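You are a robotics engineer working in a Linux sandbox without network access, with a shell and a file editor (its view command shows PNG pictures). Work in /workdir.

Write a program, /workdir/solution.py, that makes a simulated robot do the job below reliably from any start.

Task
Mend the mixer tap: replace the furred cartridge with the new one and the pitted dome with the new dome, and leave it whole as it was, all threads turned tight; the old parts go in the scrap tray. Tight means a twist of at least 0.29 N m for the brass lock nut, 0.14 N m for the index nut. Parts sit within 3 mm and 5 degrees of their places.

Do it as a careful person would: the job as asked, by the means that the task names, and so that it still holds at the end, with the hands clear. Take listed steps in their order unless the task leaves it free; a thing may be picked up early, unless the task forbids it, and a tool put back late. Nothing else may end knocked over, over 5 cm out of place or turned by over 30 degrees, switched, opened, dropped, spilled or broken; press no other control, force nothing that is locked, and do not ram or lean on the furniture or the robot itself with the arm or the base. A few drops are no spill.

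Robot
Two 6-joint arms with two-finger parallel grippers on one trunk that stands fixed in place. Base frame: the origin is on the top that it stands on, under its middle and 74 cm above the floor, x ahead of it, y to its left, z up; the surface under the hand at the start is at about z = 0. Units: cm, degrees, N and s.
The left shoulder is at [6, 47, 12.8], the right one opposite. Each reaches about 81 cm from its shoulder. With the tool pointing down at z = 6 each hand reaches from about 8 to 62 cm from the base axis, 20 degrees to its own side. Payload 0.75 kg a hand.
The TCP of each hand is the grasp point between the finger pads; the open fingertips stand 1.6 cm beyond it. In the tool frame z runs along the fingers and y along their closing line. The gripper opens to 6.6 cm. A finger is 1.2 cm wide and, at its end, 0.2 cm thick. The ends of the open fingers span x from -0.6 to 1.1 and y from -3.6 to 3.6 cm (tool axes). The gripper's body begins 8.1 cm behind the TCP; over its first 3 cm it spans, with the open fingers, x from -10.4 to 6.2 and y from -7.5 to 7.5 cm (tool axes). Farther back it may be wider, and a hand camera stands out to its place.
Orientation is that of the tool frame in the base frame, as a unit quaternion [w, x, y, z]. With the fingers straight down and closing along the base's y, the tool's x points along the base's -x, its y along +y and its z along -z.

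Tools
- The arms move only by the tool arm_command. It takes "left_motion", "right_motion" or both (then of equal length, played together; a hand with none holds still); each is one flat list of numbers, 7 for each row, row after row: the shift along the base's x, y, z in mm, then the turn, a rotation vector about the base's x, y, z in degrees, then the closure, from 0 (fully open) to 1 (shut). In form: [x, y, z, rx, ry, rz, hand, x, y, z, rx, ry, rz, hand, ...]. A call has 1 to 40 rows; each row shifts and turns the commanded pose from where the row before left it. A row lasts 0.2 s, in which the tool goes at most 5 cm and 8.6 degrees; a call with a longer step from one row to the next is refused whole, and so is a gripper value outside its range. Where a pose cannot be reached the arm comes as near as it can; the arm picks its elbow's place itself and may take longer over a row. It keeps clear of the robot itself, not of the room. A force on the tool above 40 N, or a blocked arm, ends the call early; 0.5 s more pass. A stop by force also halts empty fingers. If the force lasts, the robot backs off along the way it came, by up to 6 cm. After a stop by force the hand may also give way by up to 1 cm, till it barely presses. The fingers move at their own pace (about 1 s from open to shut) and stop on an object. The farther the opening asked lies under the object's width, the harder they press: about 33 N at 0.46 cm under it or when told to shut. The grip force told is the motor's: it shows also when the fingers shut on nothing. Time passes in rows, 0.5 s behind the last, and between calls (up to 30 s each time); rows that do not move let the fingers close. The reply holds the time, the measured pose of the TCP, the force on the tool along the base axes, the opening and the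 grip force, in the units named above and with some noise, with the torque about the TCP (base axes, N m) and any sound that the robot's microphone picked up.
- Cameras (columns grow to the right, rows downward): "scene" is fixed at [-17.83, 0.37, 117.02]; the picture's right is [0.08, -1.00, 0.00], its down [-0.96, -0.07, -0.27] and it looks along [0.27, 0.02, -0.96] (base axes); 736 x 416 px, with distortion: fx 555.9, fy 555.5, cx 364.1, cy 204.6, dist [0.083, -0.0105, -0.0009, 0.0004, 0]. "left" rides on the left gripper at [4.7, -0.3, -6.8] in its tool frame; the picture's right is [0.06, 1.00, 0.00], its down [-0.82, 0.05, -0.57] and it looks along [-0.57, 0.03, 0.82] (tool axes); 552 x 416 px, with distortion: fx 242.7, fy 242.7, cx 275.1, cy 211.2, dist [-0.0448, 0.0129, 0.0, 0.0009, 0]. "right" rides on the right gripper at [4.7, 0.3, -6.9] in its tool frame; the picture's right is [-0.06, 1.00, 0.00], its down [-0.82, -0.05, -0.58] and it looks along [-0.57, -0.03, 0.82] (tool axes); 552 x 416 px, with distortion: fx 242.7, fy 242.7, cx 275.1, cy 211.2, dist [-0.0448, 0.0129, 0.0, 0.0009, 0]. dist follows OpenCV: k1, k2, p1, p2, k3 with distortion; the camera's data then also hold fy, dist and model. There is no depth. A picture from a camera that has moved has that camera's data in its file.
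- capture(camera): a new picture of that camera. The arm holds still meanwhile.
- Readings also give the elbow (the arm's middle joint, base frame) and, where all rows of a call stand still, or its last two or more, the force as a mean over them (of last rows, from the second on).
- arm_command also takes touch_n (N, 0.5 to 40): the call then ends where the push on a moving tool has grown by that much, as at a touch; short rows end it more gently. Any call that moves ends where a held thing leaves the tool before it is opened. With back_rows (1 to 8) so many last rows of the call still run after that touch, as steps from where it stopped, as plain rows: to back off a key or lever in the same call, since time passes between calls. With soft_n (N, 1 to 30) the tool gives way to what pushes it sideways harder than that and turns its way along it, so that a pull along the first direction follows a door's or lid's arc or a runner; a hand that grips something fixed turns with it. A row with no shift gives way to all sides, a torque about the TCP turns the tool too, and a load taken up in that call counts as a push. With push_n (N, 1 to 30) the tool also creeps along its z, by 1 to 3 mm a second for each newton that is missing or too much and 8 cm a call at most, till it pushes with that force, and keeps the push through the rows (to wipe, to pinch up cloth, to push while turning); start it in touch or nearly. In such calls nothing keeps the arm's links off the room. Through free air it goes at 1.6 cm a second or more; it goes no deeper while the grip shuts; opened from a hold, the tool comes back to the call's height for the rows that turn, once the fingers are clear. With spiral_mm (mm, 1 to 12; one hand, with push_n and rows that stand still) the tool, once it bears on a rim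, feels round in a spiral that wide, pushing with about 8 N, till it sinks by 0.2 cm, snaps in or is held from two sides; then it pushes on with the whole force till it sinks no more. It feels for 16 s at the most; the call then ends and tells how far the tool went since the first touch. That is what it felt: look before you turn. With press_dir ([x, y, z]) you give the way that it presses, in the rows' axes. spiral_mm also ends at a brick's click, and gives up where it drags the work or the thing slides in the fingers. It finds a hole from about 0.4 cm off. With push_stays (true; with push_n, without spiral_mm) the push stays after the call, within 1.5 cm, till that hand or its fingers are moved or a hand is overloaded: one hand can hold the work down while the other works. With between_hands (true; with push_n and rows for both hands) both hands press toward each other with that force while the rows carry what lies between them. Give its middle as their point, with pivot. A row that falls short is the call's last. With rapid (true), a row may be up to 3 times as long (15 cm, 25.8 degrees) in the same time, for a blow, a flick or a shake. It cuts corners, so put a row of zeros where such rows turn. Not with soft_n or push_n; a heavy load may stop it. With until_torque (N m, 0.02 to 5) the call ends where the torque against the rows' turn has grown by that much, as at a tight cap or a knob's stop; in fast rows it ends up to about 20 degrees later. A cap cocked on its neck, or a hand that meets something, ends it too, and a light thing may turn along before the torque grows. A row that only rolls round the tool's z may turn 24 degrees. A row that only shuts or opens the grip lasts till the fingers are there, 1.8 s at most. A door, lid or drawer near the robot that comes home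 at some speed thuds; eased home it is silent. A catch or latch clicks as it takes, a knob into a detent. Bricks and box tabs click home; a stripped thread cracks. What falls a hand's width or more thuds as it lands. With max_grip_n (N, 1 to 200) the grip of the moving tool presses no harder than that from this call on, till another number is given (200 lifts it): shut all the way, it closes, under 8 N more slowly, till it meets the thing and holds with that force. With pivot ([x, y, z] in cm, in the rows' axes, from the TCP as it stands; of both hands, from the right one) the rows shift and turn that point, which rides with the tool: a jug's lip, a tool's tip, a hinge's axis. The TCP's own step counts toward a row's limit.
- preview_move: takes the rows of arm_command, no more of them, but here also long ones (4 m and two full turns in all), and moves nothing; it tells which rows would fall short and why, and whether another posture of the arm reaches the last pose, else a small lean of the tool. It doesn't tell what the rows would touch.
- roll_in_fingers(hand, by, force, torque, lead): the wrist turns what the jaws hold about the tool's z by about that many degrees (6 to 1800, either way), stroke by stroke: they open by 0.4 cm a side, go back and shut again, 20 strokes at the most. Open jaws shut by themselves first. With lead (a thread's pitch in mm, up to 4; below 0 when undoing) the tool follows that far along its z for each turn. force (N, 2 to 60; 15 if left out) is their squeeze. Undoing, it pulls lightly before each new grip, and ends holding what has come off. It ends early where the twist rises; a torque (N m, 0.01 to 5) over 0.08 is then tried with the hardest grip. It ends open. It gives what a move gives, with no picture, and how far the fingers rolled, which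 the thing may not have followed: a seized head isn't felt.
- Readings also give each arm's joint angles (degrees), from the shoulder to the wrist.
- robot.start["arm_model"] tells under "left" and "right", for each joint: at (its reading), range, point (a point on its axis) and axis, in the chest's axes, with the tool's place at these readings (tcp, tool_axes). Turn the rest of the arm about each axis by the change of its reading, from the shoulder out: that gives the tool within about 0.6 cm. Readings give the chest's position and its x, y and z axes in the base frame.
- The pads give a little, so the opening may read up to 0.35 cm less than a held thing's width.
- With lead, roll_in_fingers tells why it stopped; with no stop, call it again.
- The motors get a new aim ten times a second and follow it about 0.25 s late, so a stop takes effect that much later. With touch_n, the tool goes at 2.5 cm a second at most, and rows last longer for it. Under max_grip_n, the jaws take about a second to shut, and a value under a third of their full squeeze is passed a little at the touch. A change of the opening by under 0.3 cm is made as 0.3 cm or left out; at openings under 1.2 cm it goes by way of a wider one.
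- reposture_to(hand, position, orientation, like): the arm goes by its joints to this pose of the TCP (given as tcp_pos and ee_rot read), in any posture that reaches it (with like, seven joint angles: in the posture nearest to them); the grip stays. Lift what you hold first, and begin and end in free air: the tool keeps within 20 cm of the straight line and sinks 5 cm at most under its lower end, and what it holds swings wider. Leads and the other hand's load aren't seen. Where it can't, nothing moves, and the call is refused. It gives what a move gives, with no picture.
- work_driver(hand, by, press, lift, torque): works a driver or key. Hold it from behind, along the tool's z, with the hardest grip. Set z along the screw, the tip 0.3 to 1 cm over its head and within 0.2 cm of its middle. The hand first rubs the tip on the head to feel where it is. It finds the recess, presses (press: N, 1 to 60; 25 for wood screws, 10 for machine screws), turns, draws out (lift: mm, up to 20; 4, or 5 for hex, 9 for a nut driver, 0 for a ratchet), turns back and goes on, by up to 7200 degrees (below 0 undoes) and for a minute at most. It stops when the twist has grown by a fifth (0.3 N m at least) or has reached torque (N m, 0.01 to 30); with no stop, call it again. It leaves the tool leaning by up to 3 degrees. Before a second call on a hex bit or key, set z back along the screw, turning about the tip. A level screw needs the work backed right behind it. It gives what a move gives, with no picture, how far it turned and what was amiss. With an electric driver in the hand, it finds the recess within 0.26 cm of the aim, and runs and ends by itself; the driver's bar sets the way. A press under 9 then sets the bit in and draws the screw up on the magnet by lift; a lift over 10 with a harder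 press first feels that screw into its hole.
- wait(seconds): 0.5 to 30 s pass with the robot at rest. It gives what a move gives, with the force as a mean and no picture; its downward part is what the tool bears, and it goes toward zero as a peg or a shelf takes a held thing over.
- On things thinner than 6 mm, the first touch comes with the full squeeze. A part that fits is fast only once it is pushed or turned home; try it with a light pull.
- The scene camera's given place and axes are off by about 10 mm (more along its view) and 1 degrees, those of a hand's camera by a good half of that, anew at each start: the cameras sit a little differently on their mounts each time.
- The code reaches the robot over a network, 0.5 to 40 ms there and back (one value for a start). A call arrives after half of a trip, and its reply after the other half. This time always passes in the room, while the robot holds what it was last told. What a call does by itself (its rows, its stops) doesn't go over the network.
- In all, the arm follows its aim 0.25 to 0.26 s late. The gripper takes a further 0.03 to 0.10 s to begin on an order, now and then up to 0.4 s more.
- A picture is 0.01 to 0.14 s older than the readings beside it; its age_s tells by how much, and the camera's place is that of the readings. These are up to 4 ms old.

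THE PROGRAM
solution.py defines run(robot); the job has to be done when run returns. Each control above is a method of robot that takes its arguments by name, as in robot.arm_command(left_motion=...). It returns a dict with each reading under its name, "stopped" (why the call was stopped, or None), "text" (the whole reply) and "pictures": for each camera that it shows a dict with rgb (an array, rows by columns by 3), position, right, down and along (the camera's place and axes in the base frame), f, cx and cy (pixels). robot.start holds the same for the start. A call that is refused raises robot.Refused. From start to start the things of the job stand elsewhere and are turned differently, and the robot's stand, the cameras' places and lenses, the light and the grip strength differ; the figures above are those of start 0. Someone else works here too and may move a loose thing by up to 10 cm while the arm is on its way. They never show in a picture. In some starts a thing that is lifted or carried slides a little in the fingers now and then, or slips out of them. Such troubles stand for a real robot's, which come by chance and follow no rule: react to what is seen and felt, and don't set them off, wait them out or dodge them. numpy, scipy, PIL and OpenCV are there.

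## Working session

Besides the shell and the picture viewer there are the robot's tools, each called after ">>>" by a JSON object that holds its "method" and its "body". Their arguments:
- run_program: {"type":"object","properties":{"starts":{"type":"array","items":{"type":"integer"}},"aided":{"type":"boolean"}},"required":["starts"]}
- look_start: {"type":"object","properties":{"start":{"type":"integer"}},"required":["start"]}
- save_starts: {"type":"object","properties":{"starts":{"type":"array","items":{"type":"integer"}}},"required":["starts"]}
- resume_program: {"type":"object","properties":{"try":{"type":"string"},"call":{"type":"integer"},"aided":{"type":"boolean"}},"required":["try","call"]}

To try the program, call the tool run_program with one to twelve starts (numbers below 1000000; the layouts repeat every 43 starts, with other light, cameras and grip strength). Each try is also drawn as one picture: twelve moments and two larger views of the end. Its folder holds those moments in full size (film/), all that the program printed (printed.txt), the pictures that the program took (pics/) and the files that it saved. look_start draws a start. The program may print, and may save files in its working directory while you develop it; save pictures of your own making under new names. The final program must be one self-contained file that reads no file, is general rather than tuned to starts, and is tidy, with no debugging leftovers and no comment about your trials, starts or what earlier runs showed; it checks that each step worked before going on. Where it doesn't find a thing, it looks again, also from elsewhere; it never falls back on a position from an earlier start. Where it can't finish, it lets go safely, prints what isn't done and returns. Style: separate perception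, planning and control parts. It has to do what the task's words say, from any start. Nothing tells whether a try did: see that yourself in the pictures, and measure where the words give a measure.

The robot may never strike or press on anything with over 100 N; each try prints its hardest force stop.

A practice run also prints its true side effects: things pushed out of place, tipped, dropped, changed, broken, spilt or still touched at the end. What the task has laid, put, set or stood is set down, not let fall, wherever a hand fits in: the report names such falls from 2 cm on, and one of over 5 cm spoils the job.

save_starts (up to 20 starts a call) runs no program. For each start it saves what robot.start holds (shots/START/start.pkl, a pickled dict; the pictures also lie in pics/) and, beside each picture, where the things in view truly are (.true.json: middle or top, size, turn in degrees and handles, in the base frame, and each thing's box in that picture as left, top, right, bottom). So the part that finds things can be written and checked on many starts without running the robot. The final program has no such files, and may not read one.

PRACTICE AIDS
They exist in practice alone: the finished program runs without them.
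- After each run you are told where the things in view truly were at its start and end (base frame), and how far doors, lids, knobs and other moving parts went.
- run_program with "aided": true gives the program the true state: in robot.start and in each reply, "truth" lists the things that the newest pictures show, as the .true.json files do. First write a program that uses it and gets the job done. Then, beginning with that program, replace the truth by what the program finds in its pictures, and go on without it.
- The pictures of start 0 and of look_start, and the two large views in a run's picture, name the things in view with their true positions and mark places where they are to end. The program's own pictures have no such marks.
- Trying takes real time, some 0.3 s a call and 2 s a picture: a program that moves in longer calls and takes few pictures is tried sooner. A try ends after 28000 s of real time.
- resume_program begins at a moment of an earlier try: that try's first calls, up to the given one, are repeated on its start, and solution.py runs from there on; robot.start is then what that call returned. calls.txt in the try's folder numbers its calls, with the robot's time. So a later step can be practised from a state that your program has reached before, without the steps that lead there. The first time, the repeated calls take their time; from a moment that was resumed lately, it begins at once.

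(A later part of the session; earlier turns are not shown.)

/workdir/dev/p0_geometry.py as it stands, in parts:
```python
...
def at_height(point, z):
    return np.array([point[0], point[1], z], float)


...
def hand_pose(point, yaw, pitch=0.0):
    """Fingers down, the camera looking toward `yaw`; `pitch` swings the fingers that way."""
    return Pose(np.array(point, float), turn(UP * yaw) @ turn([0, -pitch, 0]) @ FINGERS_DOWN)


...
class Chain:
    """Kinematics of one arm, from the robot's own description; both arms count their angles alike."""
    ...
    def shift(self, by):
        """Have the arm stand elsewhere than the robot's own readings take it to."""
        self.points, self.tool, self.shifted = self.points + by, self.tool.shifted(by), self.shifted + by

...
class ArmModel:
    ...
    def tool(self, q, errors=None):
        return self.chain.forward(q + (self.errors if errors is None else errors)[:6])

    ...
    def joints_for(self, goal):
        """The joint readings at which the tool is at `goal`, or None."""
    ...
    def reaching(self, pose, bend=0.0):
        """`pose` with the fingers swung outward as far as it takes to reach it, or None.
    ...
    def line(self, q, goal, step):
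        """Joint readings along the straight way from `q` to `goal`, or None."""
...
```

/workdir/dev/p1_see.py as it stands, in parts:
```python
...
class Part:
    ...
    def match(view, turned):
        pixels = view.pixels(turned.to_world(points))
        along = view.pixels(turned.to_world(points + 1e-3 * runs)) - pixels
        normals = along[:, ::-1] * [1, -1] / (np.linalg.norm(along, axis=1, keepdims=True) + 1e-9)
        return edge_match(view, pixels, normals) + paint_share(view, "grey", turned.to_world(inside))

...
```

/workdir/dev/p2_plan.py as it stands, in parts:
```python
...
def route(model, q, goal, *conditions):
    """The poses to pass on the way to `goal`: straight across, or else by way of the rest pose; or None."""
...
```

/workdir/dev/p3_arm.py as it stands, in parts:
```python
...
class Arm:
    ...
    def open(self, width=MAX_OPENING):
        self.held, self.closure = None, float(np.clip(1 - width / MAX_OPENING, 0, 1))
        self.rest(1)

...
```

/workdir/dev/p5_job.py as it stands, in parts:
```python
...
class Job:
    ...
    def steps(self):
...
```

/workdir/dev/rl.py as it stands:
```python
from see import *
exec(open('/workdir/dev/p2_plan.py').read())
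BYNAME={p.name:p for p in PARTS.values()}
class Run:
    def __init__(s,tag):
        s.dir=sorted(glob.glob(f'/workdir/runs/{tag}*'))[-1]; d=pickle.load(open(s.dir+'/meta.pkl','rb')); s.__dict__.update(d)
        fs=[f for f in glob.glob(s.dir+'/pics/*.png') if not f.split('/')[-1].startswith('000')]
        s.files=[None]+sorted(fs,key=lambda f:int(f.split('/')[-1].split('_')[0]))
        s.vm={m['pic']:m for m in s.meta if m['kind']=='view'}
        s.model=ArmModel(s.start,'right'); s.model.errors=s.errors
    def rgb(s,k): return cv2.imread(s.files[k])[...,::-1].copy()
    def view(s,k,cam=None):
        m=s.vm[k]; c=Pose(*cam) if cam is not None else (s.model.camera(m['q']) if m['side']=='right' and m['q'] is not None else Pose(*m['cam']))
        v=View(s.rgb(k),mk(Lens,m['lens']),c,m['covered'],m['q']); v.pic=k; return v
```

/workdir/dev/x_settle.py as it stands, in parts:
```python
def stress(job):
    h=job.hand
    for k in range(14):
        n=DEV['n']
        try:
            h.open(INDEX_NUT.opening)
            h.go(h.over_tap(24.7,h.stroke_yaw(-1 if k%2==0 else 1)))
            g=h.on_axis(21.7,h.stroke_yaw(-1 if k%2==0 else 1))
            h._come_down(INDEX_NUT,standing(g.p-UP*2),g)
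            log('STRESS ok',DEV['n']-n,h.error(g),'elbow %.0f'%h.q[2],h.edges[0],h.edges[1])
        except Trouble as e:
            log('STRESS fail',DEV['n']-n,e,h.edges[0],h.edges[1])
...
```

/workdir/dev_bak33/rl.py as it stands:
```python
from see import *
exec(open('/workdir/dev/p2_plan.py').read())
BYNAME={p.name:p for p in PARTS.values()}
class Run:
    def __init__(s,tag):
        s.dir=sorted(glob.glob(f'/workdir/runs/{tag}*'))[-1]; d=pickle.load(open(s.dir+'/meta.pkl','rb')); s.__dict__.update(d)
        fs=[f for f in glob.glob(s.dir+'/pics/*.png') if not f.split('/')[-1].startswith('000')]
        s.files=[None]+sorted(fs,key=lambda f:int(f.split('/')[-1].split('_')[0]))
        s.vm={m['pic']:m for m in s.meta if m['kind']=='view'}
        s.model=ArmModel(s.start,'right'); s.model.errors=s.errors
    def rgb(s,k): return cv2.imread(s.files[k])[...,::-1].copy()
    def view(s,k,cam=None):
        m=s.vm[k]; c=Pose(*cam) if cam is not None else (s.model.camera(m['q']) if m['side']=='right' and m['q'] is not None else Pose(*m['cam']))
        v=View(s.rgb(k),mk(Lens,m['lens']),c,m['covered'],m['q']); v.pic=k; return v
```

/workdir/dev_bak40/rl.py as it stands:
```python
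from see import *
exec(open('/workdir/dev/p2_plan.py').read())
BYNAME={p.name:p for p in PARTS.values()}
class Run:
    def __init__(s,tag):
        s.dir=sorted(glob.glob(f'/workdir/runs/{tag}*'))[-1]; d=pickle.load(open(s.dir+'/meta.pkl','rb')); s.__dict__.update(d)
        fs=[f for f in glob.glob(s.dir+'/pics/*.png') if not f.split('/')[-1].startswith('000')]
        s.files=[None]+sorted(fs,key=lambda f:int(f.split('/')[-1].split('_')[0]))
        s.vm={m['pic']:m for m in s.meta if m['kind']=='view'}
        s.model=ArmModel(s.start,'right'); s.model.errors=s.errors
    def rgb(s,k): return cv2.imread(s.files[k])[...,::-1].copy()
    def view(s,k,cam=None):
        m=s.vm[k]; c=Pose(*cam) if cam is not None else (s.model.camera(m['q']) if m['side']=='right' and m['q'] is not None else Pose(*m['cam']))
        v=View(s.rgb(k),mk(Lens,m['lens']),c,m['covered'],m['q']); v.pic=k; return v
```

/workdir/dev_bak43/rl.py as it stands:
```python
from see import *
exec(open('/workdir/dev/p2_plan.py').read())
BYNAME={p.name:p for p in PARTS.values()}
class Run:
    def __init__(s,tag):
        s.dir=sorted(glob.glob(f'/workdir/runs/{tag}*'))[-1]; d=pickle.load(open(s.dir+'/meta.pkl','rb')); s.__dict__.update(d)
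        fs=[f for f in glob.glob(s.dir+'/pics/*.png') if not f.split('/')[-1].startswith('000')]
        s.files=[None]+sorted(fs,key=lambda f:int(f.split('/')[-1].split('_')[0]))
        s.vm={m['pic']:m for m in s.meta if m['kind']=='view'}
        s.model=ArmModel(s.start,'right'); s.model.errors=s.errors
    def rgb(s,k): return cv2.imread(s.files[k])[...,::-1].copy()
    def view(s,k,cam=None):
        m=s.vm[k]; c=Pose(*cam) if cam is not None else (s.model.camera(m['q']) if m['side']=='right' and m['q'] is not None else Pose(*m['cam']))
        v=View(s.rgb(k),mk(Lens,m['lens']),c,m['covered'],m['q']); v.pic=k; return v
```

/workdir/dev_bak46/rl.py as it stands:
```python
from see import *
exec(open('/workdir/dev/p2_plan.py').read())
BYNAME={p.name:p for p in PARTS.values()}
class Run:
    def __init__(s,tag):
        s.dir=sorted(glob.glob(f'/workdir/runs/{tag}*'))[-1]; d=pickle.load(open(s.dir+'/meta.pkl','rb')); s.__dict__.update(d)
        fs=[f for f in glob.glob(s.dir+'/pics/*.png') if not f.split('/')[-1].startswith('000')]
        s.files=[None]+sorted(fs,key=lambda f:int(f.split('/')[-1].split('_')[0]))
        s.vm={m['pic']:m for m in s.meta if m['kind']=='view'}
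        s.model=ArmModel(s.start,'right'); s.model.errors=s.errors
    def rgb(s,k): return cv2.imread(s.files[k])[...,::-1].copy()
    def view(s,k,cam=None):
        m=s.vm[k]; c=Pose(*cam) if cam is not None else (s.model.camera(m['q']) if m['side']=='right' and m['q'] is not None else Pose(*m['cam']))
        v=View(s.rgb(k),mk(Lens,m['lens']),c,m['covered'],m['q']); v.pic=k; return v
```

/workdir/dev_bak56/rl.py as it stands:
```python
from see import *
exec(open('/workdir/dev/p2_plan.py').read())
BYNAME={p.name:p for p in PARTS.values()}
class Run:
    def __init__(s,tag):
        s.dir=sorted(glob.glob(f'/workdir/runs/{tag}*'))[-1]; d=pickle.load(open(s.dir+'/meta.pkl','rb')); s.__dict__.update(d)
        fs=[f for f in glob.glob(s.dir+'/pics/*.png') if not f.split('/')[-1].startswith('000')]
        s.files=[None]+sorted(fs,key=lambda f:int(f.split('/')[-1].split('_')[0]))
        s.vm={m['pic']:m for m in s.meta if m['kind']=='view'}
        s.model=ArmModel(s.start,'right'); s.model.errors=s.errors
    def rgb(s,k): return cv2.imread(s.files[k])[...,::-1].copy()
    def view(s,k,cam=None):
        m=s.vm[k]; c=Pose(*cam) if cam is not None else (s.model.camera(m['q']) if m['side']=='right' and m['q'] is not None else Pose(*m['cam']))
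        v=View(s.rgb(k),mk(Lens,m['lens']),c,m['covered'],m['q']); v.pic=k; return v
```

```bash
cd /workdir; for s in 400 357 271 314; do echo $s; grep -h "STRESS\|TROUBLE\|TEXT" runs/063_start$s/log.txt | cut -c1-190; done
```

```text
400
  87 STRESS ok 21 [-0.04  0.05 -0.14] elbow 38 [-0.27 -1.79 -0.97 -0.08  0.04 -0.22] [ 0.22 -0.62 -0.8   0.06  0.67  0.35]
 107 STRESS ok 20 [ 0.01 -0.01  0.18] elbow 38 [-0.25 -1.8  -1.53 -0.01 -0.04 -0.54] [ 0.21 -0.22 -0.7  -0.02 -0.04  0.19]
 119 STRESS ok 12 [-0.05 -0.    0.05] elbow 38 [-0.32 -1.88 -1.96 -0.06  0.04 -0.15] [ 0.19  0.12 -0.49  0.11  0.8   0.23]
 143 STRESS ok 24 [0.01 0.02 0.07] elbow 38 [-0.24 -2.25  0.48  0.06 -0.17 -0.19] [ 0.22 -1.04  0.24  0.07 -0.24  0.37]
 161 STRESS ok 18 [ 0.02 -0.04  0.05] elbow 37 [-0.21 -2.06 -1.85 -0.12 -0.14 -0.05] [ 0.25  0.12  0.33  0.14 -0.33  0.22]
 181 STRESS ok 20 [-0.04 -0.02 -0.07] elbow 37 [-0.32 -1.82 -1.65  0.24 -0.1  -0.31] [ 0.22 -0.4  -0.47  0.18  0.3   0.26]
 190 STRESS ok 9 [ 0.   -0.03 -0.05] elbow 37 [-0.33 -2.15 -1.98 -0.07 -0.37  0.19] [ 0.14 -0.13  0.1   0.03  0.66  0.05]
 218 STRESS ok 28 [ 0.   -0.05 -0.07] elbow 37 [-0.24 -1.95 -1.89  0.04 -0.43 -0.31] [ 0.25 -1.37 -0.25  0.03 -0.43  0.21]
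 250 STRESS ok 32 [ 0.04  0.03 -0.05] elbow 38 [-0.24 -1.92 -1.54 -0.01 -0.35 -0.45] [ 0.29 -0.56 -0.21  0.1   0.22  0.37]
 260 STRESS fail 10 a pose is out of reach [-0.34 -2.69 -0.29 -0.   -1.65 -0.35] [ 0.3  -1.37  2.    0.15 -0.66  0.26]
 261 STRESS fail 1 a pose is out of reach [-0.34 -2.69 -0.29 -0.   -1.65 -0.35] [ 0.3  -1.37  2.    0.15 -0.66  0.26]
 262 STRESS fail 1 a pose is out of reach [-0.34 -2.69 -0.29 -0.   -1.65 -0.35] [ 0.3  -1.37  2.    0.15 -0.66  0.26]
 263 STRESS fail 1 a pose is out of reach [-0.34 -2.69 -0.29 -0.   -1.65 -0.35] [ 0.3  -1.37  2.    0.15 -0.66  0.26]
 264 STRESS fail 1 a pose is out of reach [-0.34 -2.69 -0.29 -0.   -1.65 -0.35] [ 0.3  -1.37  2.    0.15 -0.66  0.26]
357
  91 STRESS ok 24 [-0.03 -0.04  0.03] elbow 37 [-0.35 -1.84 -5.42 -0.31  0.29 -0.24] [ 0.18  1.49 -0.84  0.04  1.63  0.22]
 103 STRESS ok 12 [0.05 0.02 0.07] elbow 38 [-0.3  -1.4  -0.69  0.08  0.34 -0.2 ] [ 0.25 -1.04 -0.85  0.16 -0.31  0.2 ]
 122 STRESS ok 19 [-0.    0.03  0.04] elbow 38 [-0.31 -1.59 -4.79 -0.11  0.38  0.16] [ 0.25  1.74 -0.92  0.03  2.28  0.24]
 135 STRESS ok 13 [ 0.01  0.03 -0.05] elbow 34 [-0.29 -2.   -1.02  0.04 -0.26 -0.27] [ 0.27 -0.37  0.18  0.18 -0.14  0.13]
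 146 STRESS ok 11 [-0.02 -0.03  0.04] elbow 37 [-0.3  -1.84 -1.14  0.02 -0.25 -0.2 ] [ 0.28 -0.13  0.04 -0.06  0.45  0.06]
 163 STRESS ok 17 [ 0.03 -0.01  0.03] elbow 37 [-0.15 -2.25 -2.03 -0.11 -0.32 -0.27] [0.27 0.03 0.24 0.29 0.75 0.41]
 182 STRESS ok 19 [0.02 0.   0.01] elbow 38 [-0.14 -2.09 -2.59  0.05 -0.01 -0.41] [ 0.28 -0.08  0.09  0.1   0.22  0.08]
 198 STRESS ok 16 [-0.   -0.02  0.04] elbow 38 [-0.21 -1.81 -2.7   0.02  0.15 -0.43] [ 0.22  0.29 -0.41 -0.02  1.06  0.1 ]
 211 STRESS ok 13 [ 0.01 -0.02 -0.04] elbow 37 [-0.19 -2.06 -1.1   0.01 -0.08 -0.09] [ 0.23 -0.45 -0.03 -0.12  0.08  0.27]
 237 STRESS ok 26 [-0.04  0.01  0.11] elbow 38 [-0.26 -1.91 -2.82  0.11 -0.33 -0.12] [0.24 0.28 0.1  0.08 0.79 0.21]
 259 STRESS ok 22 [ 0.05  0.06 -0.24] elbow 37 [-0.2  -1.94 -0.51 -0.02 -0.   -0.15] [ 0.22 -1.24 -0.33  0.16 -0.34  0.39]
 271 STRESS ok 12 [ 0.02 -0.01 -0.01] elbow 37 [-0.3  -2.08 -0.85  0.17 -0.3  -0.6 ] [ 0.25 -0.16  0.08  0.15  0.43  0.24]
 300 STRESS ok 29 [ 0.01 -0.04  0.24] elbow 38 [-0.26 -2.12 -0.4  -0.07 -0.05 -0.09] [ 0.13 -0.3   0.06  0.14  0.1   0.24]
 320 STRESS ok 20 [-0.04  0.01  0.15] elbow 37 [-0.32 -1.8  -1.97  0.05  0.03 -0.14] [ 0.2   0.1  -0.65  0.1   0.3   0.38]
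271
  81 STRESS ok 15 [-0.    0.02 -0.08] elbow 38 [-0.21 -2.31 -0.51  0.15 -0.75 -0.24] [ 0.29 -0.1   0.21  0.4  -0.02  0.2 ]
 103 STRESS ok 22 [ 0.02 -0.02 -0.15] elbow 37 [-0.32 -1.9  -4.89  0.04 -0.17 -0.11] [ 0.16  1.5  -0.49  0.03  2.01 -0.03]
 118 STRESS ok 15 [-0.03 -0.02 -0.04] elbow 37 [-0.4  -1.59 -2.89 -0.08  0.06 -0.41] [ 0.09  0.03 -0.3  -0.03  1.2   0.06]
 146 STRESS ok 28 [-0.01 -0.02 -0.04] elbow 38 [-0.23 -1.32 -1.46 -0.04  0.3   0.09] [ 0.23 -0.13 -1.1   0.23  0.25  0.06]
 163 STRESS ok 17 [0.01 0.04 0.01] elbow 38 [-0.24 -1.87 -4.25 -0.04  0.18 -0.34] [ 0.22  1.29 -0.39  0.24  1.98  0.2 ]
 173 STRESS ok 10 [-0.    0.03  0.01] elbow 38 [-0.24 -1.76 -1.43  0.12  0.29 -0.34] [ 0.25 -0.25 -0.67  0.16  0.48  0.35]
 190 STRESS ok 17 [-0.02  0.    0.11] elbow 38 [-0.22 -2.13 -1.83 -0.31 -0.37  0.3 ] [ 0.31 -0.05  0.19  0.14  1.1   0.26]
 214 STRESS ok 24 [ 0.03 -0.04  0.07] elbow 38 [-0.26 -1.95 -0.93  0.02 -0.33 -0.11] [ 0.15 -0.05 -0.43  0.03  0.29  0.2 ]
 226 STRESS ok 12 [-0.    0.04  0.06] elbow 38 [-0.19 -1.81 -1.08 -0.16  0.06 -0.13] [ 0.2  -0.92 -0.44  0.03  0.28  0.27]
 252 STRESS fail 26 the hand doesn't come to its place [ -0.3   -0.54 -11.61  -0.15   0.87  -0.49] [ 0.33  5.55 -0.86 -0.21  7.48 -0.05]
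 275 TEXT arm_command ['right hand out of reach, approached as far as the arm can: row 1 (row 1: joint 5 at its end (1 is at the shoulder); short by 0.4 cm and 1.0 degrees)']
 275 STRESS fail 23 the arm was stopped on its way [ -0.02   0.11 -20.59  -0.47   1.02  -0.85] [ 0.47 13.02 -2.01 -0.25 14.89 -0.63]
 309 STRESS ok 34 [ 0.04  0.04 -0.13] elbow 38 [-0.25 -2.4   0.29  0.01 -0.33  0.14] [ 0.15 -1.5   0.54  0.34  0.14 -0.24]
 334 STRESS ok 25 [-0.02 -0.04  0.1 ] elbow 38 [-0.27 -2.39 -0.27 -0.03 -0.35 -0.13] [ 0.22 -0.9   1.1   0.16  0.14  0.27]
 372 STRESS ok 38 [-0.05 -0.06  0.25] elbow 37 [-0.13 -1.66 -1.79  0.02  0.49 -0.09] [ 0.32  0.27 -0.96  0.13  0.38  0.33]
314
  90 STRESS ok 24 [0.02 0.09 0.04] elbow 38 [-0.23 -1.67 -1.48 -0.17  0.09 -0.36] [ 0.2  -0.42 -0.76  0.    0.45  0.11]
 102 STRESS ok 12 [-0.04 -0.04  0.16] elbow 37 [-0.26 -2.16 -1.05  0.13 -0.1  -0.01] [ 0.25 -0.46  0.17  0.1   0.66  0.23]
 127 STRESS fail 25 the hand doesn't come to its place [ -0.34   0.18 -11.08  -0.47   2.55  -0.64] [ 0.14  6.25 -1.82 -0.26  7.07 -0.41]
 149 TEXT arm_command ['stopped in row 6 (right hand): the force on the tool passed its limit at 40 N (the readings are from after the stop); the commanded pose is now the measured one']
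 149 STRESS fail 22 the arm was stopped on its way [ -0.55  -0.14 -20.08  -0.4    1.43  -1.43] [ 0.26 13.42 -1.5  -0.04 13.82 -1.14]
 151 TEXT arm_command ['stopped in row 5 (right hand): the held thing left the tool; the commanded pose is now the measured one']
 151 STRESS fail 2 the arm was stopped on its way [ -0.55  -0.14 -20.08  -0.4    1.43  -1.43] [ 0.26 13.42 -1.5  -0.04 13.82 -1.14]
 162 STRESS ok 11 [0.01 0.04 0.07] elbow 37 [-0.3  -1.86 -0.69  0.06  0.02 -0.59] [ 0.25 -0.45 -0.14  0.02 -0.12  0.23]
 175 STRESS ok 13 [-0.01 -0.01  0.01] elbow 38 [-0.22 -2.18 -0.89 -0.09 -0.4  -0.15] [ 0.19 -0.37  0.28  0.06  0.14  0.09]
 190 STRESS ok 15 [-0.02 -0.01 -0.16] elbow 38 [-0.26 -2.07 -0.67 -0.04 -0.32 -0.48] [ 0.25 -0.35 -0.58  0.14  0.26  0.18]
 210 STRESS ok 20 [0.03 0.04 0.19] elbow 38 [-0.27 -2.08 -1.25 -0.05  0.09 -0.36] [ 0.3  -0.58 -0.16 -0.03  0.32  0.6 ]
 231 STRESS ok 21 [-0.04  0.04  0.06] elbow 38 [-0.22 -2.04 -0.81  0.1  -0.31 -0.27] [ 0.2  -0.13  0.25  0.07  0.28  0.32]
 257 STRESS ok 26 [ 0.01 -0.    0.09] elbow 37 [-0.31 -2.34 -1.2  -0.12  0.01 -0.29] [ 0.18 -0.18  0.89  0.2   0.2   0.25]
 281 STRESS ok 24 [-0.02 -0.    0.09] elbow 36 [-0.33 -1.76 -2.16 -0.03  0.47 -0.23] [ 0.25  0.13 -0.72  0.3   0.37  0.09]
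 292 STRESS ok 11 [-0.06  0.   -0.04] elbow 37 [-0.26 -1.58 -1.72  0.02  0.06 -0.41] [ 0.13  0.29 -0.48  0.09  0.62  0.19]
 302 STRESS ok 10 [ 0.   -0.03 -0.03] elbow 37 [-0.32 -1.38 -2.73 -0.12  0.69 -0.36] [ 0.16  0.42 -1.36  0.09  1.22  0.25]
```

```bash
cd /workdir; awk '$1>=103 && $1<=122 && $2=="r"{p=1} $2=="r" && ($1<103||$1>122){p=0} p' runs/063_start314/steps.txt | sed 's/_come_down//; s/settle\/settle/settle/; s/\/read2//; s/tw .* lag/lag/' | cut -c1-190; echo; awk '$1>=251 && $1<=262 && $2=="r"{p=1} $2=="r" && ($1<251||$1>262){p=0} p' runs/063_start400/steps.txt | sed 's/settle\/settle/settle/; s/\/read2//; s/tw .* lag/lag/' | cut -c1-190
```

```text
103 r stress/open/rest [34.08 -3.74 21.54] j6 -120 F [-3.3 -6.1 -2.1] lag [ 0.13 -0.62 -0.67  0.03 -0.02  0.16]
      q [  56.13   37.28   36.53   -2.59  109.95 -120.1 ] lo [-0.26 -2.16 -1.05  0.13 -0.1  -0.01] hi [ 0.25 -0.46  0.17  0.1   0.66  0.23]
104 r go/glide/travel [34.13 -3.7  25.03] j6 -120 F [-0.8  0.2 -2.6] lag [ 0.15 -2.2  -0.35  0.04 -0.28  0.16]
      q [  56.1    34.26   35.07   -2.6   108.94 -120.1 ] lo [-0.26 -2.16 -1.05  0.13 -0.1  -0.01] hi [ 0.25 -0.46  0.17  0.1   0.66  0.23]
105 r stress/go/anchor [34.13 -3.71 25.02] j6 -120 F [-0.9 -0.4 -1.2] lag [-0.05 -1.27 -0.56  0.09 -0.05 -0.03]
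      q [  56.13   34.22   35.13   -2.69  108.92 -120.1 ] lo [-0.3  -1.9  -1.1  -0.12 -0.25 -0.4 ] hi [ 0.25 -0.7   0.1   0.12  0.1   0.35]
106 r go/glide/travel [33.94 -3.86 24.46] j6 115 F [ 8.  10.7  4.9] lag [-0.03 -0.96 -2.03 -0.13  1.07  0.31]
      q [ 56.11  32.39  39.51  -2.4  106.32 114.8 ] lo [-0.3  -1.9  -1.1  -0.12 -0.25 -0.4 ] hi [ 0.25 -0.7   0.1   0.12  0.1   0.35]
107 r settle/glide/travel [33.83 -3.87 25.06] j6 115 F [-5.8 -7.3 -4.3] lag [-0.18  3.24 -8.42 -0.25  3.81 -0.19]
      q [ 56.26  41.76  20.96  -2.51 119.84 115.3 ] lo [-0.3  -1.34 -1.5  -0.12  0.31 -0.4 ] hi [ 0.25 -0.7  -0.46 -0.05  0.1   0.32]
108 r settle/glide/travel [33.95 -3.9  24.59] j6 115 F [-1.4 -1.1 -0.7] lag [-0.3   3.65 -9.7  -0.23  4.6  -0.74]
      q [ 56.16  41.9   21.7   -2.62 119.6  115.1 ] lo [-0.3  -0.94 -2.06 -0.21  0.31 -0.4 ] hi [ 0.25 -0.14 -0.86 -0.05  0.66  0.32]
109 r settle/nudge/travel [35.07 -2.47 24.45] j6 115 F [2.7 5.4 2.3] lag [-0.2   2.09 -7.13 -0.03  3.35 -0.64]
      q [ 56.06  43.46  19.13  -2.81 116.1  115.  ] lo [-0.3  -0.94 -2.62 -0.23  0.31 -0.64] hi [ 0.25  0.42 -0.86 -0.05  1.22  0.32]
110 r settle/glide/travel [33.99 -3.94 24.36] j6 115 F [-0.6 -2.2  0.4] lag [ 0.35  3.24 -8.88 -0.18  4.13 -0.77]
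      q [ 56.06  42.88  20.31  -2.51 120.64 114.9 ] lo [-0.3  -0.94 -2.62 -0.23  0.87 -0.64] hi [ 0.25  0.42 -0.86 -0.05  1.22  0.32]
111 r settle/glide/travel [33.84 -3.93 24.3 ] j6 115 F [-3.9 -6.7 -2.7] lag [ 0.17  2.97 -7.97 -0.07  3.56 -0.87]
      q [ 56.3   43.71  18.84  -2.8  121.77 114.9 ] lo [-0.3  -0.94 -3.18 -0.23  0.87 -0.73] hi [ 0.32  0.98 -0.86 -0.14  1.78  0.32]
112 r settle/glide/travel [33.92 -3.81 23.35] j6 114 F [2.8 3.7 1.2] lag [-0.43  3.02 -9.61  0.02  4.59 -0.57]
      q [ 56.29  44.22  19.91  -2.8  121.31 114.5 ] lo [-0.3  -0.94 -3.74 -0.12  0.87 -0.83] hi [ 0.22  1.54 -0.86 -0.14  2.34  0.32]
113 r settle/glide/travel [33.91 -3.98 23.3 ] j6 115 F [-2.2 -3.  -3.3] lag [-0.34  2.66 -8.52 -0.17  3.69 -0.11]
      q [ 56.11  45.11  18.32  -2.5  122.73 115.2 ] lo [-0.39 -0.94 -4.3  -0.12  0.87 -0.65] hi [ 0.22  2.1  -0.86 -0.03  2.9   0.32]
114 r settle/glide/travel [33.78 -3.95 23.77] j6 115 F [1.5 2.  1.8] lag [ 0.09  2.79 -7.53 -0.15  3.51 -0.58]
      q [ 56.28  45.39  16.74  -2.61 123.48 114.7 ] lo [-0.35 -0.94 -4.86 -0.12  0.87 -0.65] hi [ 0.22  2.5  -0.86 -0.13  3.45  0.02]
115 r settle/glide/travel [33.97 -3.92 23.52] j6 114 F [-1.9 -2.4 -0.1] lag [-0.32  1.14 -4.94 -0.13  1.98 -0.28]
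      q [ 56.13  47.26  13.58  -2.62 125.01 114.4 ] lo [-0.35 -0.94 -5.42 -0.14  0.87 -0.6 ] hi [ 0.13  2.7  -0.86 -0.13  3.49  0.02]
116 r settle/glide/travel [33.9  -3.96 24.06] j6 115 F [-0.7 -0.8 -3.1] lag [-0.39  0.86 -5.8  -0.05  2.6  -0.02]
      q [ 56.2   43.92  18.94  -2.7  121.84 114.8 ] lo [-0.33 -0.94 -5.08 -0.14  0.87 -0.6 ] hi [ 0.13  2.14 -0.86 -0.13  3.49  0.02]
117 r settle/glide/travel [33.92 -4.01 24.22] j6 115 F [1.9 2.  1.2] lag [-0.35  2.86 -7.96 -0.04  3.8  -0.02]
      q [ 56.15  44.99  16.52  -2.72 123.24 114.8 ] lo [-0.33 -0.38 -5.48 -0.14  1.43 -0.6 ] hi [ 0.13  2.14 -1.42 -0.13  3.49 -0.01]
118 r settle/nudge/travel [34.55 -3.03 23.34] j6 115 F [4.9 9.  2.9] lag [ -0.31   4.21 -12.48  -0.15   6.2   -0.12]
      q [ 56.11  43.63  21.03  -2.59 117.73 114.9 ] lo [-0.33 -0.38 -6.04 -0.14  1.43 -0.6 ] hi [ 0.13  2.64 -1.42 -0.13  3.71 -0.01]
119 r settle/glide/travel [34.02 -3.88 23.51] j6 115 F [4.3 6.1 1.4] lag [  0.15   3.9  -11.12  -0.06   5.57  -0.64]
      q [ 56.14  44.45  19.12  -2.72 121.69 114.8 ] lo [-0.33 -0.38 -6.04 -0.14  1.99 -0.6 ] hi [ 0.13  2.64 -1.42 -0.15  3.71 -0.01]
120 r settle/glide/travel [33.9  -3.99 23.12] j6 115 F [-1.8 -3.  -3. ] lag [  0.11   4.36 -12.35  -0.08   5.86  -0.54]
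      q [ 56.18  44.52  19.84  -2.71 121.94 114.7 ] lo [-0.33 -0.38 -6.6  -0.08  1.99 -0.63] hi [ 0.14  3.2  -1.42 -0.15  4.27 -0.01]
121 r settle/glide/travel [33.9  -3.86 22.57] j6 115 F [6.7 8.3 2.4] lag [  0.13   4.45 -13.19  -0.33   6.59  -0.35]
      q [ 56.16  44.98  20.13  -2.41 121.76 115.1 ] lo [-0.33 -0.38 -7.16 -0.08  1.99 -0.63] hi [ 0.14  3.76 -1.42 -0.1   4.83 -0.01]
122 r settle/glide/travel [33.85 -3.93 22.42] j6 115 F [6.6 9.5 2.4] lag [  0.12   4.88 -14.    -0.31   6.97  -0.77]
      q [ 56.16  45.05  20.36  -2.41 121.96 114.9 ] lo [-0.33 -0.38 -7.72 -0.08  1.99 -0.63] hi [ 0.14  4.25 -1.42 -0.26  5.39 -0.24]

251 r stress/open/rest [34.02 -3.81 21.75] j6 115 F [-1.5 -3.9 -3.5] lag [ 0.26 -1.8  -0.32  0.08 -0.44  0.44]
      q [ 56.22  36.26  37.95  -2.69 108.98 114.8 ] lo [-0.24 -1.92 -1.54 -0.01 -0.35 -0.45] hi [ 0.29 -0.56 -0.21  0.1   0.22  0.37]
252 r go/glide/travel [34.13 -3.6  25.  ] j6 115 F [ 1.8  0.8 -3. ] lag [ 0.27 -2.24 -0.42 -0.02 -0.41  0.44]
      q [ 56.21  33.27  36.93  -2.6  107.26 114.8 ] lo [-0.24 -1.92 -1.54 -0.01 -0.35 -0.45] hi [ 0.29 -0.56 -0.21  0.1   0.22  0.37]
253 r stress/go/anchor [34.15 -3.59 25.13] j6 115 F [ 0.2  0.6 -0.1] lag [-0.05 -1.16 -0.51  0.09  0.06 -0.03]
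      q [ 56.23  33.13  36.94  -2.69 107.12 114.8 ] lo [-0.3  -1.9  -1.1  -0.12 -0.25 -0.4 ] hi [ 0.25 -0.7   0.1   0.12  0.1   0.35]
254 r go/glide/travel [33.95 -3.88 24.67] j6 115 F [6.7 8.6 2.3] lag [-0.03 -1.92  0.1  -0.   -0.19 -0.03]
      q [ 56.21  32.97  38.05  -2.6  107.49 114.8 ] lo [-0.3  -1.9  -1.1  -0.12 -0.25 -0.4 ] hi [ 0.25 -0.7   0.1   0.12  0.1   0.35]
255 r go/glide/travel [34.03 -3.64 25.1 ] j6 -120 F [-4.8 -8.5 -4.8] lag [-0.06 -1.27  0.71 -0.11 -1.   -0.53]
      q [  56.24   33.81   35.73   -2.48  108.42 -120.  ] lo [-0.3  -1.92 -1.1  -0.12 -0.25 -0.4 ] hi [ 0.25 -0.7   0.1   0.12 -0.1   0.35]
256 r go/glide/travel [34.08 -3.78 24.65] j6 -120 F [ 6.9 10.6  6.6] lag [-0.35 -2.24  0.58  0.06 -0.65 -0.23]
      q [  56.22   33.58   37.02   -2.79  107.93 -120.4 ] lo [-0.3  -1.92 -0.54 -0.12 -0.25 -0.49] hi [ 0.25 -1.1   0.1   0.12 -0.66  0.35]
257 r settle/glide/travel [34.07 -3.73 25.11] j6 -120 F [-2.9 -2.3 -0.6] lag [-0.38 -0.82 -0.19  0.29 -0.43  0.22]
      q [  56.26   45.16   14.21   -2.78  123.06 -120.  ] lo [-0.34 -2.14 -0.54  0.01 -0.53 -0.31] hi [ 0.25 -1.1   0.44  0.12 -0.66  0.35]
258 r settle/glide/travel [34.09 -3.69 24.27] j6 -120 F [-0.4  1.1  0. ] lag [-0.32 -1.58  1.    0.11 -0.72 -0.44]
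      q [  56.16   46.13   14.13   -2.48  123.53 -120.  ] lo [-0.34 -2.   -0.29  0.01 -0.53 -0.31] hi [ 0.25 -0.9   0.61  0.24 -0.5   0.26]
259 r settle/glide/travel [34.03 -4.13 25.25] j6 -120 F [-2.1 -2.2  1.3] lag [-0.16 -2.19  2.47 -0.   -1.89 -0.33]
      q [  55.99   45.65   12.92   -2.6   124.68 -120.2 ] lo [-0.34 -2.   -0.29  0.01 -0.53 -0.4 ] hi [ 0.25 -1.37  0.88  0.15 -0.66  0.26]
260 r settle/glide/travel [34.06 -3.89 25.27] j6 -120 F [-0.4  0.8  1.3] lag [ 0.32 -2.98  4.4  -0.01 -2.5  -0.13]
      q [  56.1    46.32   11.53   -2.6   124.74 -120.4 ] lo [-0.34 -2.13 -0.29 -0.   -1.09 -0.35] hi [ 0.25 -1.37  1.44  0.15 -0.66  0.26]
261 r stress/open/rest [34.06 -3.89 25.27] j6 -120 F [-0.6 -0.4  0. ] lag [ 0.32 -2.98  4.4  -0.01 -2.5  -0.13]
      q [  56.1    46.32   11.53   -2.6   124.74 -120.4 ] lo [-0.34 -2.69 -0.29 -0.   -1.65 -0.35] hi [ 0.3  -1.37  2.    0.15 -0.66  0.26]
262 r stress/open/rest [34.06 -3.89 25.27] j6 -120 F [-0.3 -0.1  2.1] lag [ 0.32 -2.98  4.4  -0.01 -2.5  -0.13]
      q [  56.1    46.32   11.53   -2.6   124.74 -120.4 ] lo [-0.34 -2.69 -0.29 -0.   -1.65 -0.35] hi [ 0.3  -1.37  2.    0.15 -0.66  0.26]
```

```bash
cd /workdir; python3 - <<'E'
import glob,re,collections
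import numpy as np
c=collections.Counter(); ex=collections.defaultdict(list)
for f in glob.glob('runs/05[2-5]_*/steps.txt')+glob.glob('runs/057_*/steps.txt'):
    for l in open(f):
        m=re.match(r'(\d+) (\w) (\S+) \[(.*?)\].*lag \[(.*?)\]',l)
        if not m: continue
        lag=np.array(m[5].split(),float); ctx=m[3]
        if 'travel' in ctx and abs(lag[2]+0.5)>2.5:
            c[ctx]+=1; ex[f.split('/')[1]].append((int(m[1]),m[2],m[4],round(lag[2],1)))
print(c.most_common())
for k,v in sorted(ex.items()): print(k,len(v),max(v,key=lambda x:abs(x[3])))
E
cd dev; cat > t18.py <<'E'
from rl import *
r=Run('063_start400'); m=r.model
m.chain.shift(np.zeros(3))
q=np.array([56.1,46.32,11.53,-2.6,124.74,-120.4]); p=m.tool(q); print(p.p)
goal=m.reaching(hand_pose(at_height(p.p,24.7),170),Chain.BENT_ELBOW)
v=route(m,q,goal,24.5,4,np.zeros((0,3))); print(v and [x.p for x in v])
print(m.joints_for(v[0]), m.line(q,v[0],2.0))
for z in (21.7,22.7,23.2,23.7,24.2,24.7,25.2): print(z,m.joints_for(hand_pose(at_height(p.p,z),170)))
E
python3 t18.py
```

```text
[('settle/settle/glide/travel', 18), ('look_at/go/glide/travel', 11), ('lower_onto_tap/go/glide/travel', 10), ('grip_on_tap/go/glide/travel', 6), ('sits/rise_from/glide/travel', 4), ('retreat/go/glide/travel', 3), ('carry/carry/glide/travel', 3), ('_views_of_tap/go/glide/travel', 2), ('settle/settle/nudge/travel', 2), ('wider_views/go/glide/travel', 1), ('grip/go/glide/travel', 1), ('set_down/go/glide/travel', 1), ('tighten/rise_from/glide/travel', 1)]
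052_start228 4 (552, 'l', '33.97 -3.51 20.66', np.float64(-7.3))
052_start230 1 (765, 'r', ' 54.9  -15.51  24.79', np.float64(-3.6))
052_start232 3 (63, 'r', '23.28  0.16 25.1 ', np.float64(-3.4))
052_start234 2 (258, 'r', '23.6   0.48 23.63', np.float64(-3.2))
052_start235 2 (379, 'r', '28.84 -4.44 21.32', np.float64(-8.8))
052_start238 2 (937, 'r', '11.65 10.29 24.21', np.float64(-3.7))
053_start239 1 (550, 'r', ' 31.06 -43.14  13.76', np.float64(-20.2))
053_start242 1 (752, 'r', '35.14 -2.56 24.91', np.float64(-4.2))
053_start243 1 (1132, 'r', '23.85 -0.26 24.42', np.float64(-3.2))
053_start249 1 (176, 'r', ' 28.68 -37.1   14.66', np.float64(11.0))
053_start281 11 (360, 'r', '18.44  0.71 36.03', np.float64(-4.8))
054_start251 1 (859, 'r', '42.15 -1.25 24.4 ', np.float64(2.1))
054_start259 2 (594, 'l', '23.97  0.12 36.02', np.float64(-3.4))
054_start271 9 (397, 'r', '31.63 -5.71 23.09', np.float64(38.9))
054_start324 1 (69, 'r', '18.43  0.79 24.06', np.float64(-3.1))
055_start265 1 (71, 'r', '24.05 -0.32 23.86', np.float64(-3.2))
055_start267 4 (979, 'r', '33.81 -4.79 25.67', np.float64(-4.4))
055_start310 3 (956, 'r', '34.23 -4.46 24.37', np.float64(3.8))
055_start314 6 (421, 'r', '26.65 -7.68 25.02', np.float64(26.6))
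055_start357 5 (75, 'r', '34.1  -3.74 24.82', np.float64(-5.5))
057_start400 2 (1249, 'r', '33.83 -3.88 24.66', np.float64(-4.3))
[34.06 -3.89 25.27]
[array([34.06, -3.89, 25.27]), array([34.06, -3.89, 25.27])]
[  56.1    32.71   37.36   -2.6   107.52 -120.4 ] None
21.7 [  56.1    36.16   38.22   -2.61  108.91 -115.7 ]
22.7 [  56.1    37.52   33.77   -2.61  112.   -115.7 ]
23.2 [  56.1    38.43   31.11   -2.61  113.75 -115.7 ]
23.7 [  56.1    39.55   28.     -2.61  115.74 -115.7 ]
24.2 [  56.1    41.08   24.09   -2.61  118.12 -115.7 ]
24.7 [  56.1    43.67   18.05   -2.61  121.57 -115.7 ]
25.2 None
```

```bash
cd /workdir; f(){ echo "== $1"; awk -v a=$2 -v b=$3 '$1>=a && $1<=b' runs/$1/steps.txt | sed 's/settle\/settle/settle/' | cut -c1-170; }; f 055_start314 417 423; f 053_start239 549 551; f 052_start235 377 381; f 052_start228 548 566; f 055_start357 69 80;  f 055_start267 972 984; f 053_start281 356 364
```

```text
== 055_start314
417 r inspect/look/picture/rest [34.17 -3.64 23.44] j6 -72 F [-6.6 -9.8 -6. ] tw -0.09 w 4.69 lag [ 0.04 -0.24 -1.9   0.39  0.49  0.13]
419 r look_at/go/glide/travel [34.21 -3.61 25.02] j6 -73 F [ 6.6 10.4  2.9] tw 0.04 w 4.69 lag [ 0.17 -2.14 -0.25  0.1  -0.13  0.23]
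420 r park/look_at/go/anchor [34.19 -3.62 25.03] j6 -73 F [ 1.2  1.6 -0.2] tw 0.02 w 4.69 lag [-0.07 -1.37 -0.36  0.08 -0.24 -0.03]
421 r look_at/go/glide/travel [26.65 -7.68 25.02] j6 -39 F [0.5 1.3 0.6] tw -0.08 w 0.00 lag [ 15.48 -22.53  26.6   -0.22  -2.51  61.46]
422 r free_hand/let_go/release/relax [26.65 -7.71 25.37] j6 -39 F [ 0.6  0.1 -2.4] tw -0.00 w 0.00 lag [-0.01 -0.94 -0.37  0.01 -0.02 -0.02]
423 r let_go/release/open/rest [26.65 -7.73 25.5 ] j6 -39 F [-0.3  0.5 -3. ] tw -0.03 w 4.00 lag [ 0.   -0.79 -0.33  0.01 -0.01 -0.02]
== 053_start239
550 r lower_onto_tap/go/glide/travel [ 31.06 -43.14  13.76] j6 -8 F [ 0.7 -1.  -0.2] tw 0.07 w 0.00 lag [ -0.09  -2.92 -20.24   0.42  22.24   0.04]
551 r free_hand/let_go/release/relax [ 31.08 -43.11  13.83] j6 -8 F [ 1.6 -1.2 -2.5] tw 0.05 w 0.00 lag [-0.08 -0.53 -0.51  0.16  0.08 -0.07]
== 052_start235
377 r unscrew/rises/slide/lean [28.83 -4.44 17.42] j6 -71 F [-3.  -7.  -5.5] tw -0.02 w 4.67 lag [ 0.2  -0.86 -1.69  0.04  0.49 -0.17]
378 r unscrew/rises/slide/lean [28.86 -4.47 17.83] j6 -71 F [-2.6 -5.9 -6.5] tw 0.05 w 4.67 lag [-0.1  -1.05 -1.39  0.28  0.13 -0.1 ]
379 r carry/carry/glide/travel [28.84 -4.44 21.32] j6 -71 F [1.4 5.1 3.8] tw -0.04 w 0.34 lag [-0.08  1.11 -8.79 -0.48  6.24 -0.32]
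380 r free_hand/let_go/release/relax [28.81 -4.47 21.34] j6 -71 F [ -3.6  -8.1 -13.9] tw -0.07 w 0.34 lag [ 0.03 -0.94 -0.73 -0.1   0.03 -0.08]
381 r let_go/release/open/rest [28.9  -4.44 21.56] j6 -71 F [ 1.4  1.5 -1.7] tw 0.03 w 4.05 lag [ 0.03 -0.74 -0.63  0.09  0.23 -0.08]
== 052_start228
548 l inspect/look/picture/rest [31.36 12.18  9.23] j6 74 F [ 0.   0.1 -4.8] tw -0.03 w 3.38 lag [-0.08 -1.67 -1.14 -0.24  0.5  -0.01]
550 l lower_onto_tap/go/glide/travel [31.21 12.3  20.98] j6 66 F [ 0.7 -0.6 -4. ] tw -0.05 w 3.34 lag [ 0.03 -1.3  -1.33 -0.42  0.32 -0.04]
551 l lower/lower_onto_tap/go/anchor [31.26 12.36 21.  ] j6 66 F [ 0.3 -0.1 -1.8] tw -0.03 w 3.34 lag [-0.01 -1.09 -0.41 -0.29 -0.18 -0.03]
552 l lower_onto_tap/go/glide/travel [33.97 -3.51 20.66] j6 35 F [-6.2 10.2 -4.7] tw -0.07 w 3.34 lag [-0.36  2.51 -7.31 -0.06  3.09 -1.03]
553 l inspect/look/picture/rest [33.97 -3.52 20.66] j6 35 F [-5.5 10.2 -4.5] tw -0.07 w 3.34 lag [-0.35  2.49 -7.26 -0.06  3.07 -1.03]
555 l settle/glide/travel [34.   -3.86 18.85] j6 36 F [  7.7 -13.1   4. ] tw 0.04 w 3.34 lag [ 0.38 -1.63 -1.44 -0.23  0.59  0.04]
556 l settle/glide/travel [33.99 -3.82 19.73] j6 36 F [ 0.9 -0.8 -3.2] tw -0.06 w 3.34 lag [ 0.45 -2.01 -1.32 -0.31  0.2  -0.35]
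557 l settle/nudge/travel [34.22 -3.63 20.1 ] j6 36 F [-1.2  1.4 -4. ] tw -0.00 w 3.34 lag [ 0.22 -2.1  -0.41 -0.04 -0.5  -0.35]
558 l settle/glide/travel [33.98 -3.72 19.71] j6 36 F [  8.5 -13.6   3.4] tw 0.09 w 3.34 lag [-0.28 -2.28 -0.23 -0.41 -0.35  0.32]
559 l settle/nudge/travel [33.94 -3.65 19.62] j6 36 F [-0.3  0.9 -3.4] tw 0.09 w 3.34 lag [-0.28 -2.28 -0.33 -0.42 -0.55  0.32]
560 l settle/nudge/travel [33.96 -3.86 19.7 ] j6 36 F [ 5.  -8.6  1.5] tw 0.08 w 3.34 lag [-0.18 -2.01 -0.82 -0.41  0.06  0.32]
561 l settle/nudge/travel [33.92 -3.76 19.63] j6 36 F [  9.4 -13.2   3.8] tw 0.09 w 3.34 lag [-0.17 -2.   -0.91  0.13  0.24  0.22]
562 l settle/nudge/travel [34.1  -3.77 20.03] j6 36 F [ 5.6 -6.4  1.8] tw -0.03 w 3.34 lag [-0.18 -2.05 -0.09 -0.14 -0.45  0.12]
563 l settle/nudge/travel [33.94 -3.62 19.68] j6 36 F [ 4.8 -5.9 -0.5] tw 0.04 w 3.34 lag [-0.2  -1.97 -0.8  -0.43  0.27  0.12]
564 l settle/nudge/travel [33.95 -3.75 19.72] j6 36 F [-0.9  2.4 -3. ] tw 0.09 w 3.34 lag [-0.17 -2.02 -0.7  -0.41 -0.56  0.12]
565 l lower/lower_onto_tap/slide/lean [34.2  -3.75 19.65] j6 37 F [  7.5 -11.9   4.2] tw 0.06 w 3.34 lag [ 0.17 -2.33  0.07 -0.05 -0.56  0.02]
566 l lower/lower_onto_tap/slide/lean [34.04 -3.78 19.21] j6 36 F [ 3.8 -4.  -0.9] tw -0.09 w 3.34 lag [-0.24 -1.75 -1.12 -0.07  0.41 -0.4 ]
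== 055_start357
69 r grip_on_tap/go/glide/travel [34.06 -3.73 24.82] j6 115 F [-1.  -0.4 -4. ] tw 0.05 w 4.00 lag [-0.32 -2.32  0.35 -0.03 -0.65  0.25]
70 r see_on_tap/look/picture/rest [34.06 -3.73 24.82] j6 115 F [-0.8 -1.5 -3.4] tw 0.03 w 4.00 lag [-0.32 -2.32  0.35 -0.03 -0.65  0.25]
72 r settle/glide/travel [34.13 -3.68 24.4 ] j6 115 F [-4.2 -4.6 -2. ] tw -0.05 w 4.00 lag [-0.29  0.23 -2.24 -0.02  0.96 -0.41]
73 r settle/glide/travel [34.26 -3.5  22.96] j6 115 F [5.1 8.4 2.7] tw -0.06 w 4.00 lag [-0.29  0.   -4.36 -0.02  2.18 -0.47]
74 r settle/glide/travel [34.23 -3.56 23.08] j6 115 F [ 2.6  4.1 -1.8] tw -0.07 w 4.00 lag [-0.24 -2.06 -0.6  -0.13  0.2  -0.44]
75 r settle/glide/travel [34.1  -3.74 24.82] j6 115 F [-0.2 -0.6 -3.8] tw -0.06 w 4.00 lag [-0.05  0.73 -5.48 -0.16  2.65 -0.34]
76 r grip_on_tap/_come_down/slide/lean [34.24 -3.72 23.79] j6 115 F [5.2 7.8 3. ] tw 0.09 w 4.00 lag [-0.05 -2.92  1.88 -0.04 -1.12  0.35]
77 r grip_on_tap/_come_down/slide/lean [34.25 -3.78 22.69] j6 115 F [-2.7 -4.6 -5.4] tw 0.01 w 4.00 lag [ 0.09 -2.28  1.03  0.05 -1.02  0.09]
78 r grip_on_tap/_come_down/slide/lean [34.29 -3.69 21.53] j6 115 F [5.3 8.6 2.7] tw 0.04 w 4.00 lag [ 0.12 -2.67  1.13 -0.12 -0.96  0.35]
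79 r settle/nudge/travel [33.81 -4.1  21.53] j6 115 F [5.  5.5 1.4] tw 0.02 w 4.00 lag [ 0.12 -2.16  0.19 -0.04 -0.08  0.35]
80 r settle/glide/travel [34.23 -3.77 21.61] j6 115 F [ 9.3 11.7  4.4] tw 0.02 w 4.00 lag [ 0.12 -2.61  1.19 -0.18 -0.85  0.15]
== 055_start267
972 r tighten/grip_on_tap/open/rest [33.89 -4.75 25.14] j6 1 F [ -7.3 -11.6  -6.2] tw -0.04 w 3.99 lag [ 0.04  0.82 -3.54 -0.03  1.4   0.02]
973 r tighten/grip_on_tap/go/anchor [33.81 -4.89 25.53] j6 1 F [ -8.4 -10.9  -7.9] tw -0.08 w 3.99 lag [-0.01 -1.4   0.56  0.   -1.01 -0.03]
974 r grip_on_tap/go/glide/travel [33.85 -4.81 24.94] j6 1 F [ 8.3 13.8  6.4] tw -0.03 w 3.99 lag [-0.02 -1.2  -1.53 -0.03  0.64 -0.03]
975 r grip_on_tap/go/glide/travel [34.   -4.64 24.91] j6 -113 F [ 7.1 11.5  5.2] tw -0.10 w 3.99 lag [ 0.02 -1.66 -0.45 -0.02  0.17 -0.32]
976 r grip_on_tap/go/glide/travel [33.96 -4.71 24.93] j6 -113 F [-7.8 -9.9 -6.9] tw 0.07 w 3.99 lag [-0.02  0.31 -2.66  0.1   1.17  0.43]
977 r see_on_tap/look/picture/rest [33.96 -4.71 24.93] j6 -113 F [ -7.9 -11.   -6.6] tw 0.06 w 3.99 lag [-0.02  0.31 -2.66  0.1   1.17  0.43]
979 r settle/glide/travel [33.81 -4.79 25.67] j6 -112 F [-6.6 -9.5 -5. ] tw 0.05 w 3.99 lag [-0.01  1.21 -4.36 -0.    1.74  0.19]
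980 r settle/nudge/travel [34.41 -4.06 25.64] j6 -112 F [1.5 2.  1.2] tw 0.10 w 3.99 lag [-0.03  0.12 -2.36  0.08  0.98  0.09]
981 r settle/glide/travel [33.97 -4.68 25.38] j6 -113 F [-3.7 -7.  -3.6] tw -0.09 w 3.99 lag [-0.02 -0.51 -1.17  0.21  0.28 -0.26]
982 r settle/glide/travel [33.98 -4.65 25.31] j6 -113 F [6.3 8.7 3.2] tw 0.05 w 3.99 lag [ 0.01 -0.94 -2.43  0.2   1.19  0.34]
983 r settle/glide/travel [33.93 -4.66 25.27] j6 -113 F [-5.  -5.9 -4.5] tw -0.04 w 3.99 lag [-0.01  0.04 -2.96  0.13  1.07  0.4 ]
984 r settle/glide/travel [33.98 -4.61 25.78] j6 -113 F [-2.1 -2.9  0. ] tw 0.09 w 3.99 lag [-0.03 -2.56  3.05  0.22 -1.9   0.25]
== 053_start281
357 l retreat/go/glide/travel [13.2  16.45 35.88] j6 0 F [-1.8  5.5 -5.2] tw -0.00 w 6.60 lag [-0.34  0.08 -1.66  0.05  0.55 -0.5 ]
358 l retreat/go/glide/travel [29.48 47.57 36.28] j6 -0 F [-3.7  0.  -4.2] tw -0.13 w 6.60 lag [ 0.47 -0.46 -0.48 -0.17 -0.35 -0.2 ]
359 r detach/grip_on_tap/open/rest [ 30.02 -47.25  36.35] j6 1 F [ 4.2 -1.3  3.9] tw -0.02 w 3.99 lag [ 1.1  -0.71 -0.25 -0.15  0.18  1.  ]
360 r grip_on_tap/go/glide/travel [18.44  0.71 36.03] j6 119 F [ -2.3 -10.3  -8.3] tw 0.08 w 3.99 lag [ 0.38  1.67 -4.77  0.12  1.7   0.39]
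361 r grip_on_tap/go/glide/travel [18.4   0.64 23.84] j6 119 F [-0.6  2.5  3.3] tw -0.08 w 3.99 lag [-0.11  0.98 -2.89  0.17  1.32 -0.12]
362 r see_on_tap/look/picture/rest [18.4   0.64 23.83] j6 119 F [1.1 2.6 1.8] tw -0.08 w 3.99 lag [-0.11  0.97 -2.89  0.17  1.32 -0.12]
364 r settle/glide/travel [18.76  0.77 24.93] j6 119 F [ -3.5 -10.5  -5.2] tw -0.09 w 3.99 lag [-0.18  1.33 -4.43  0.26  1.88  0.01]
```

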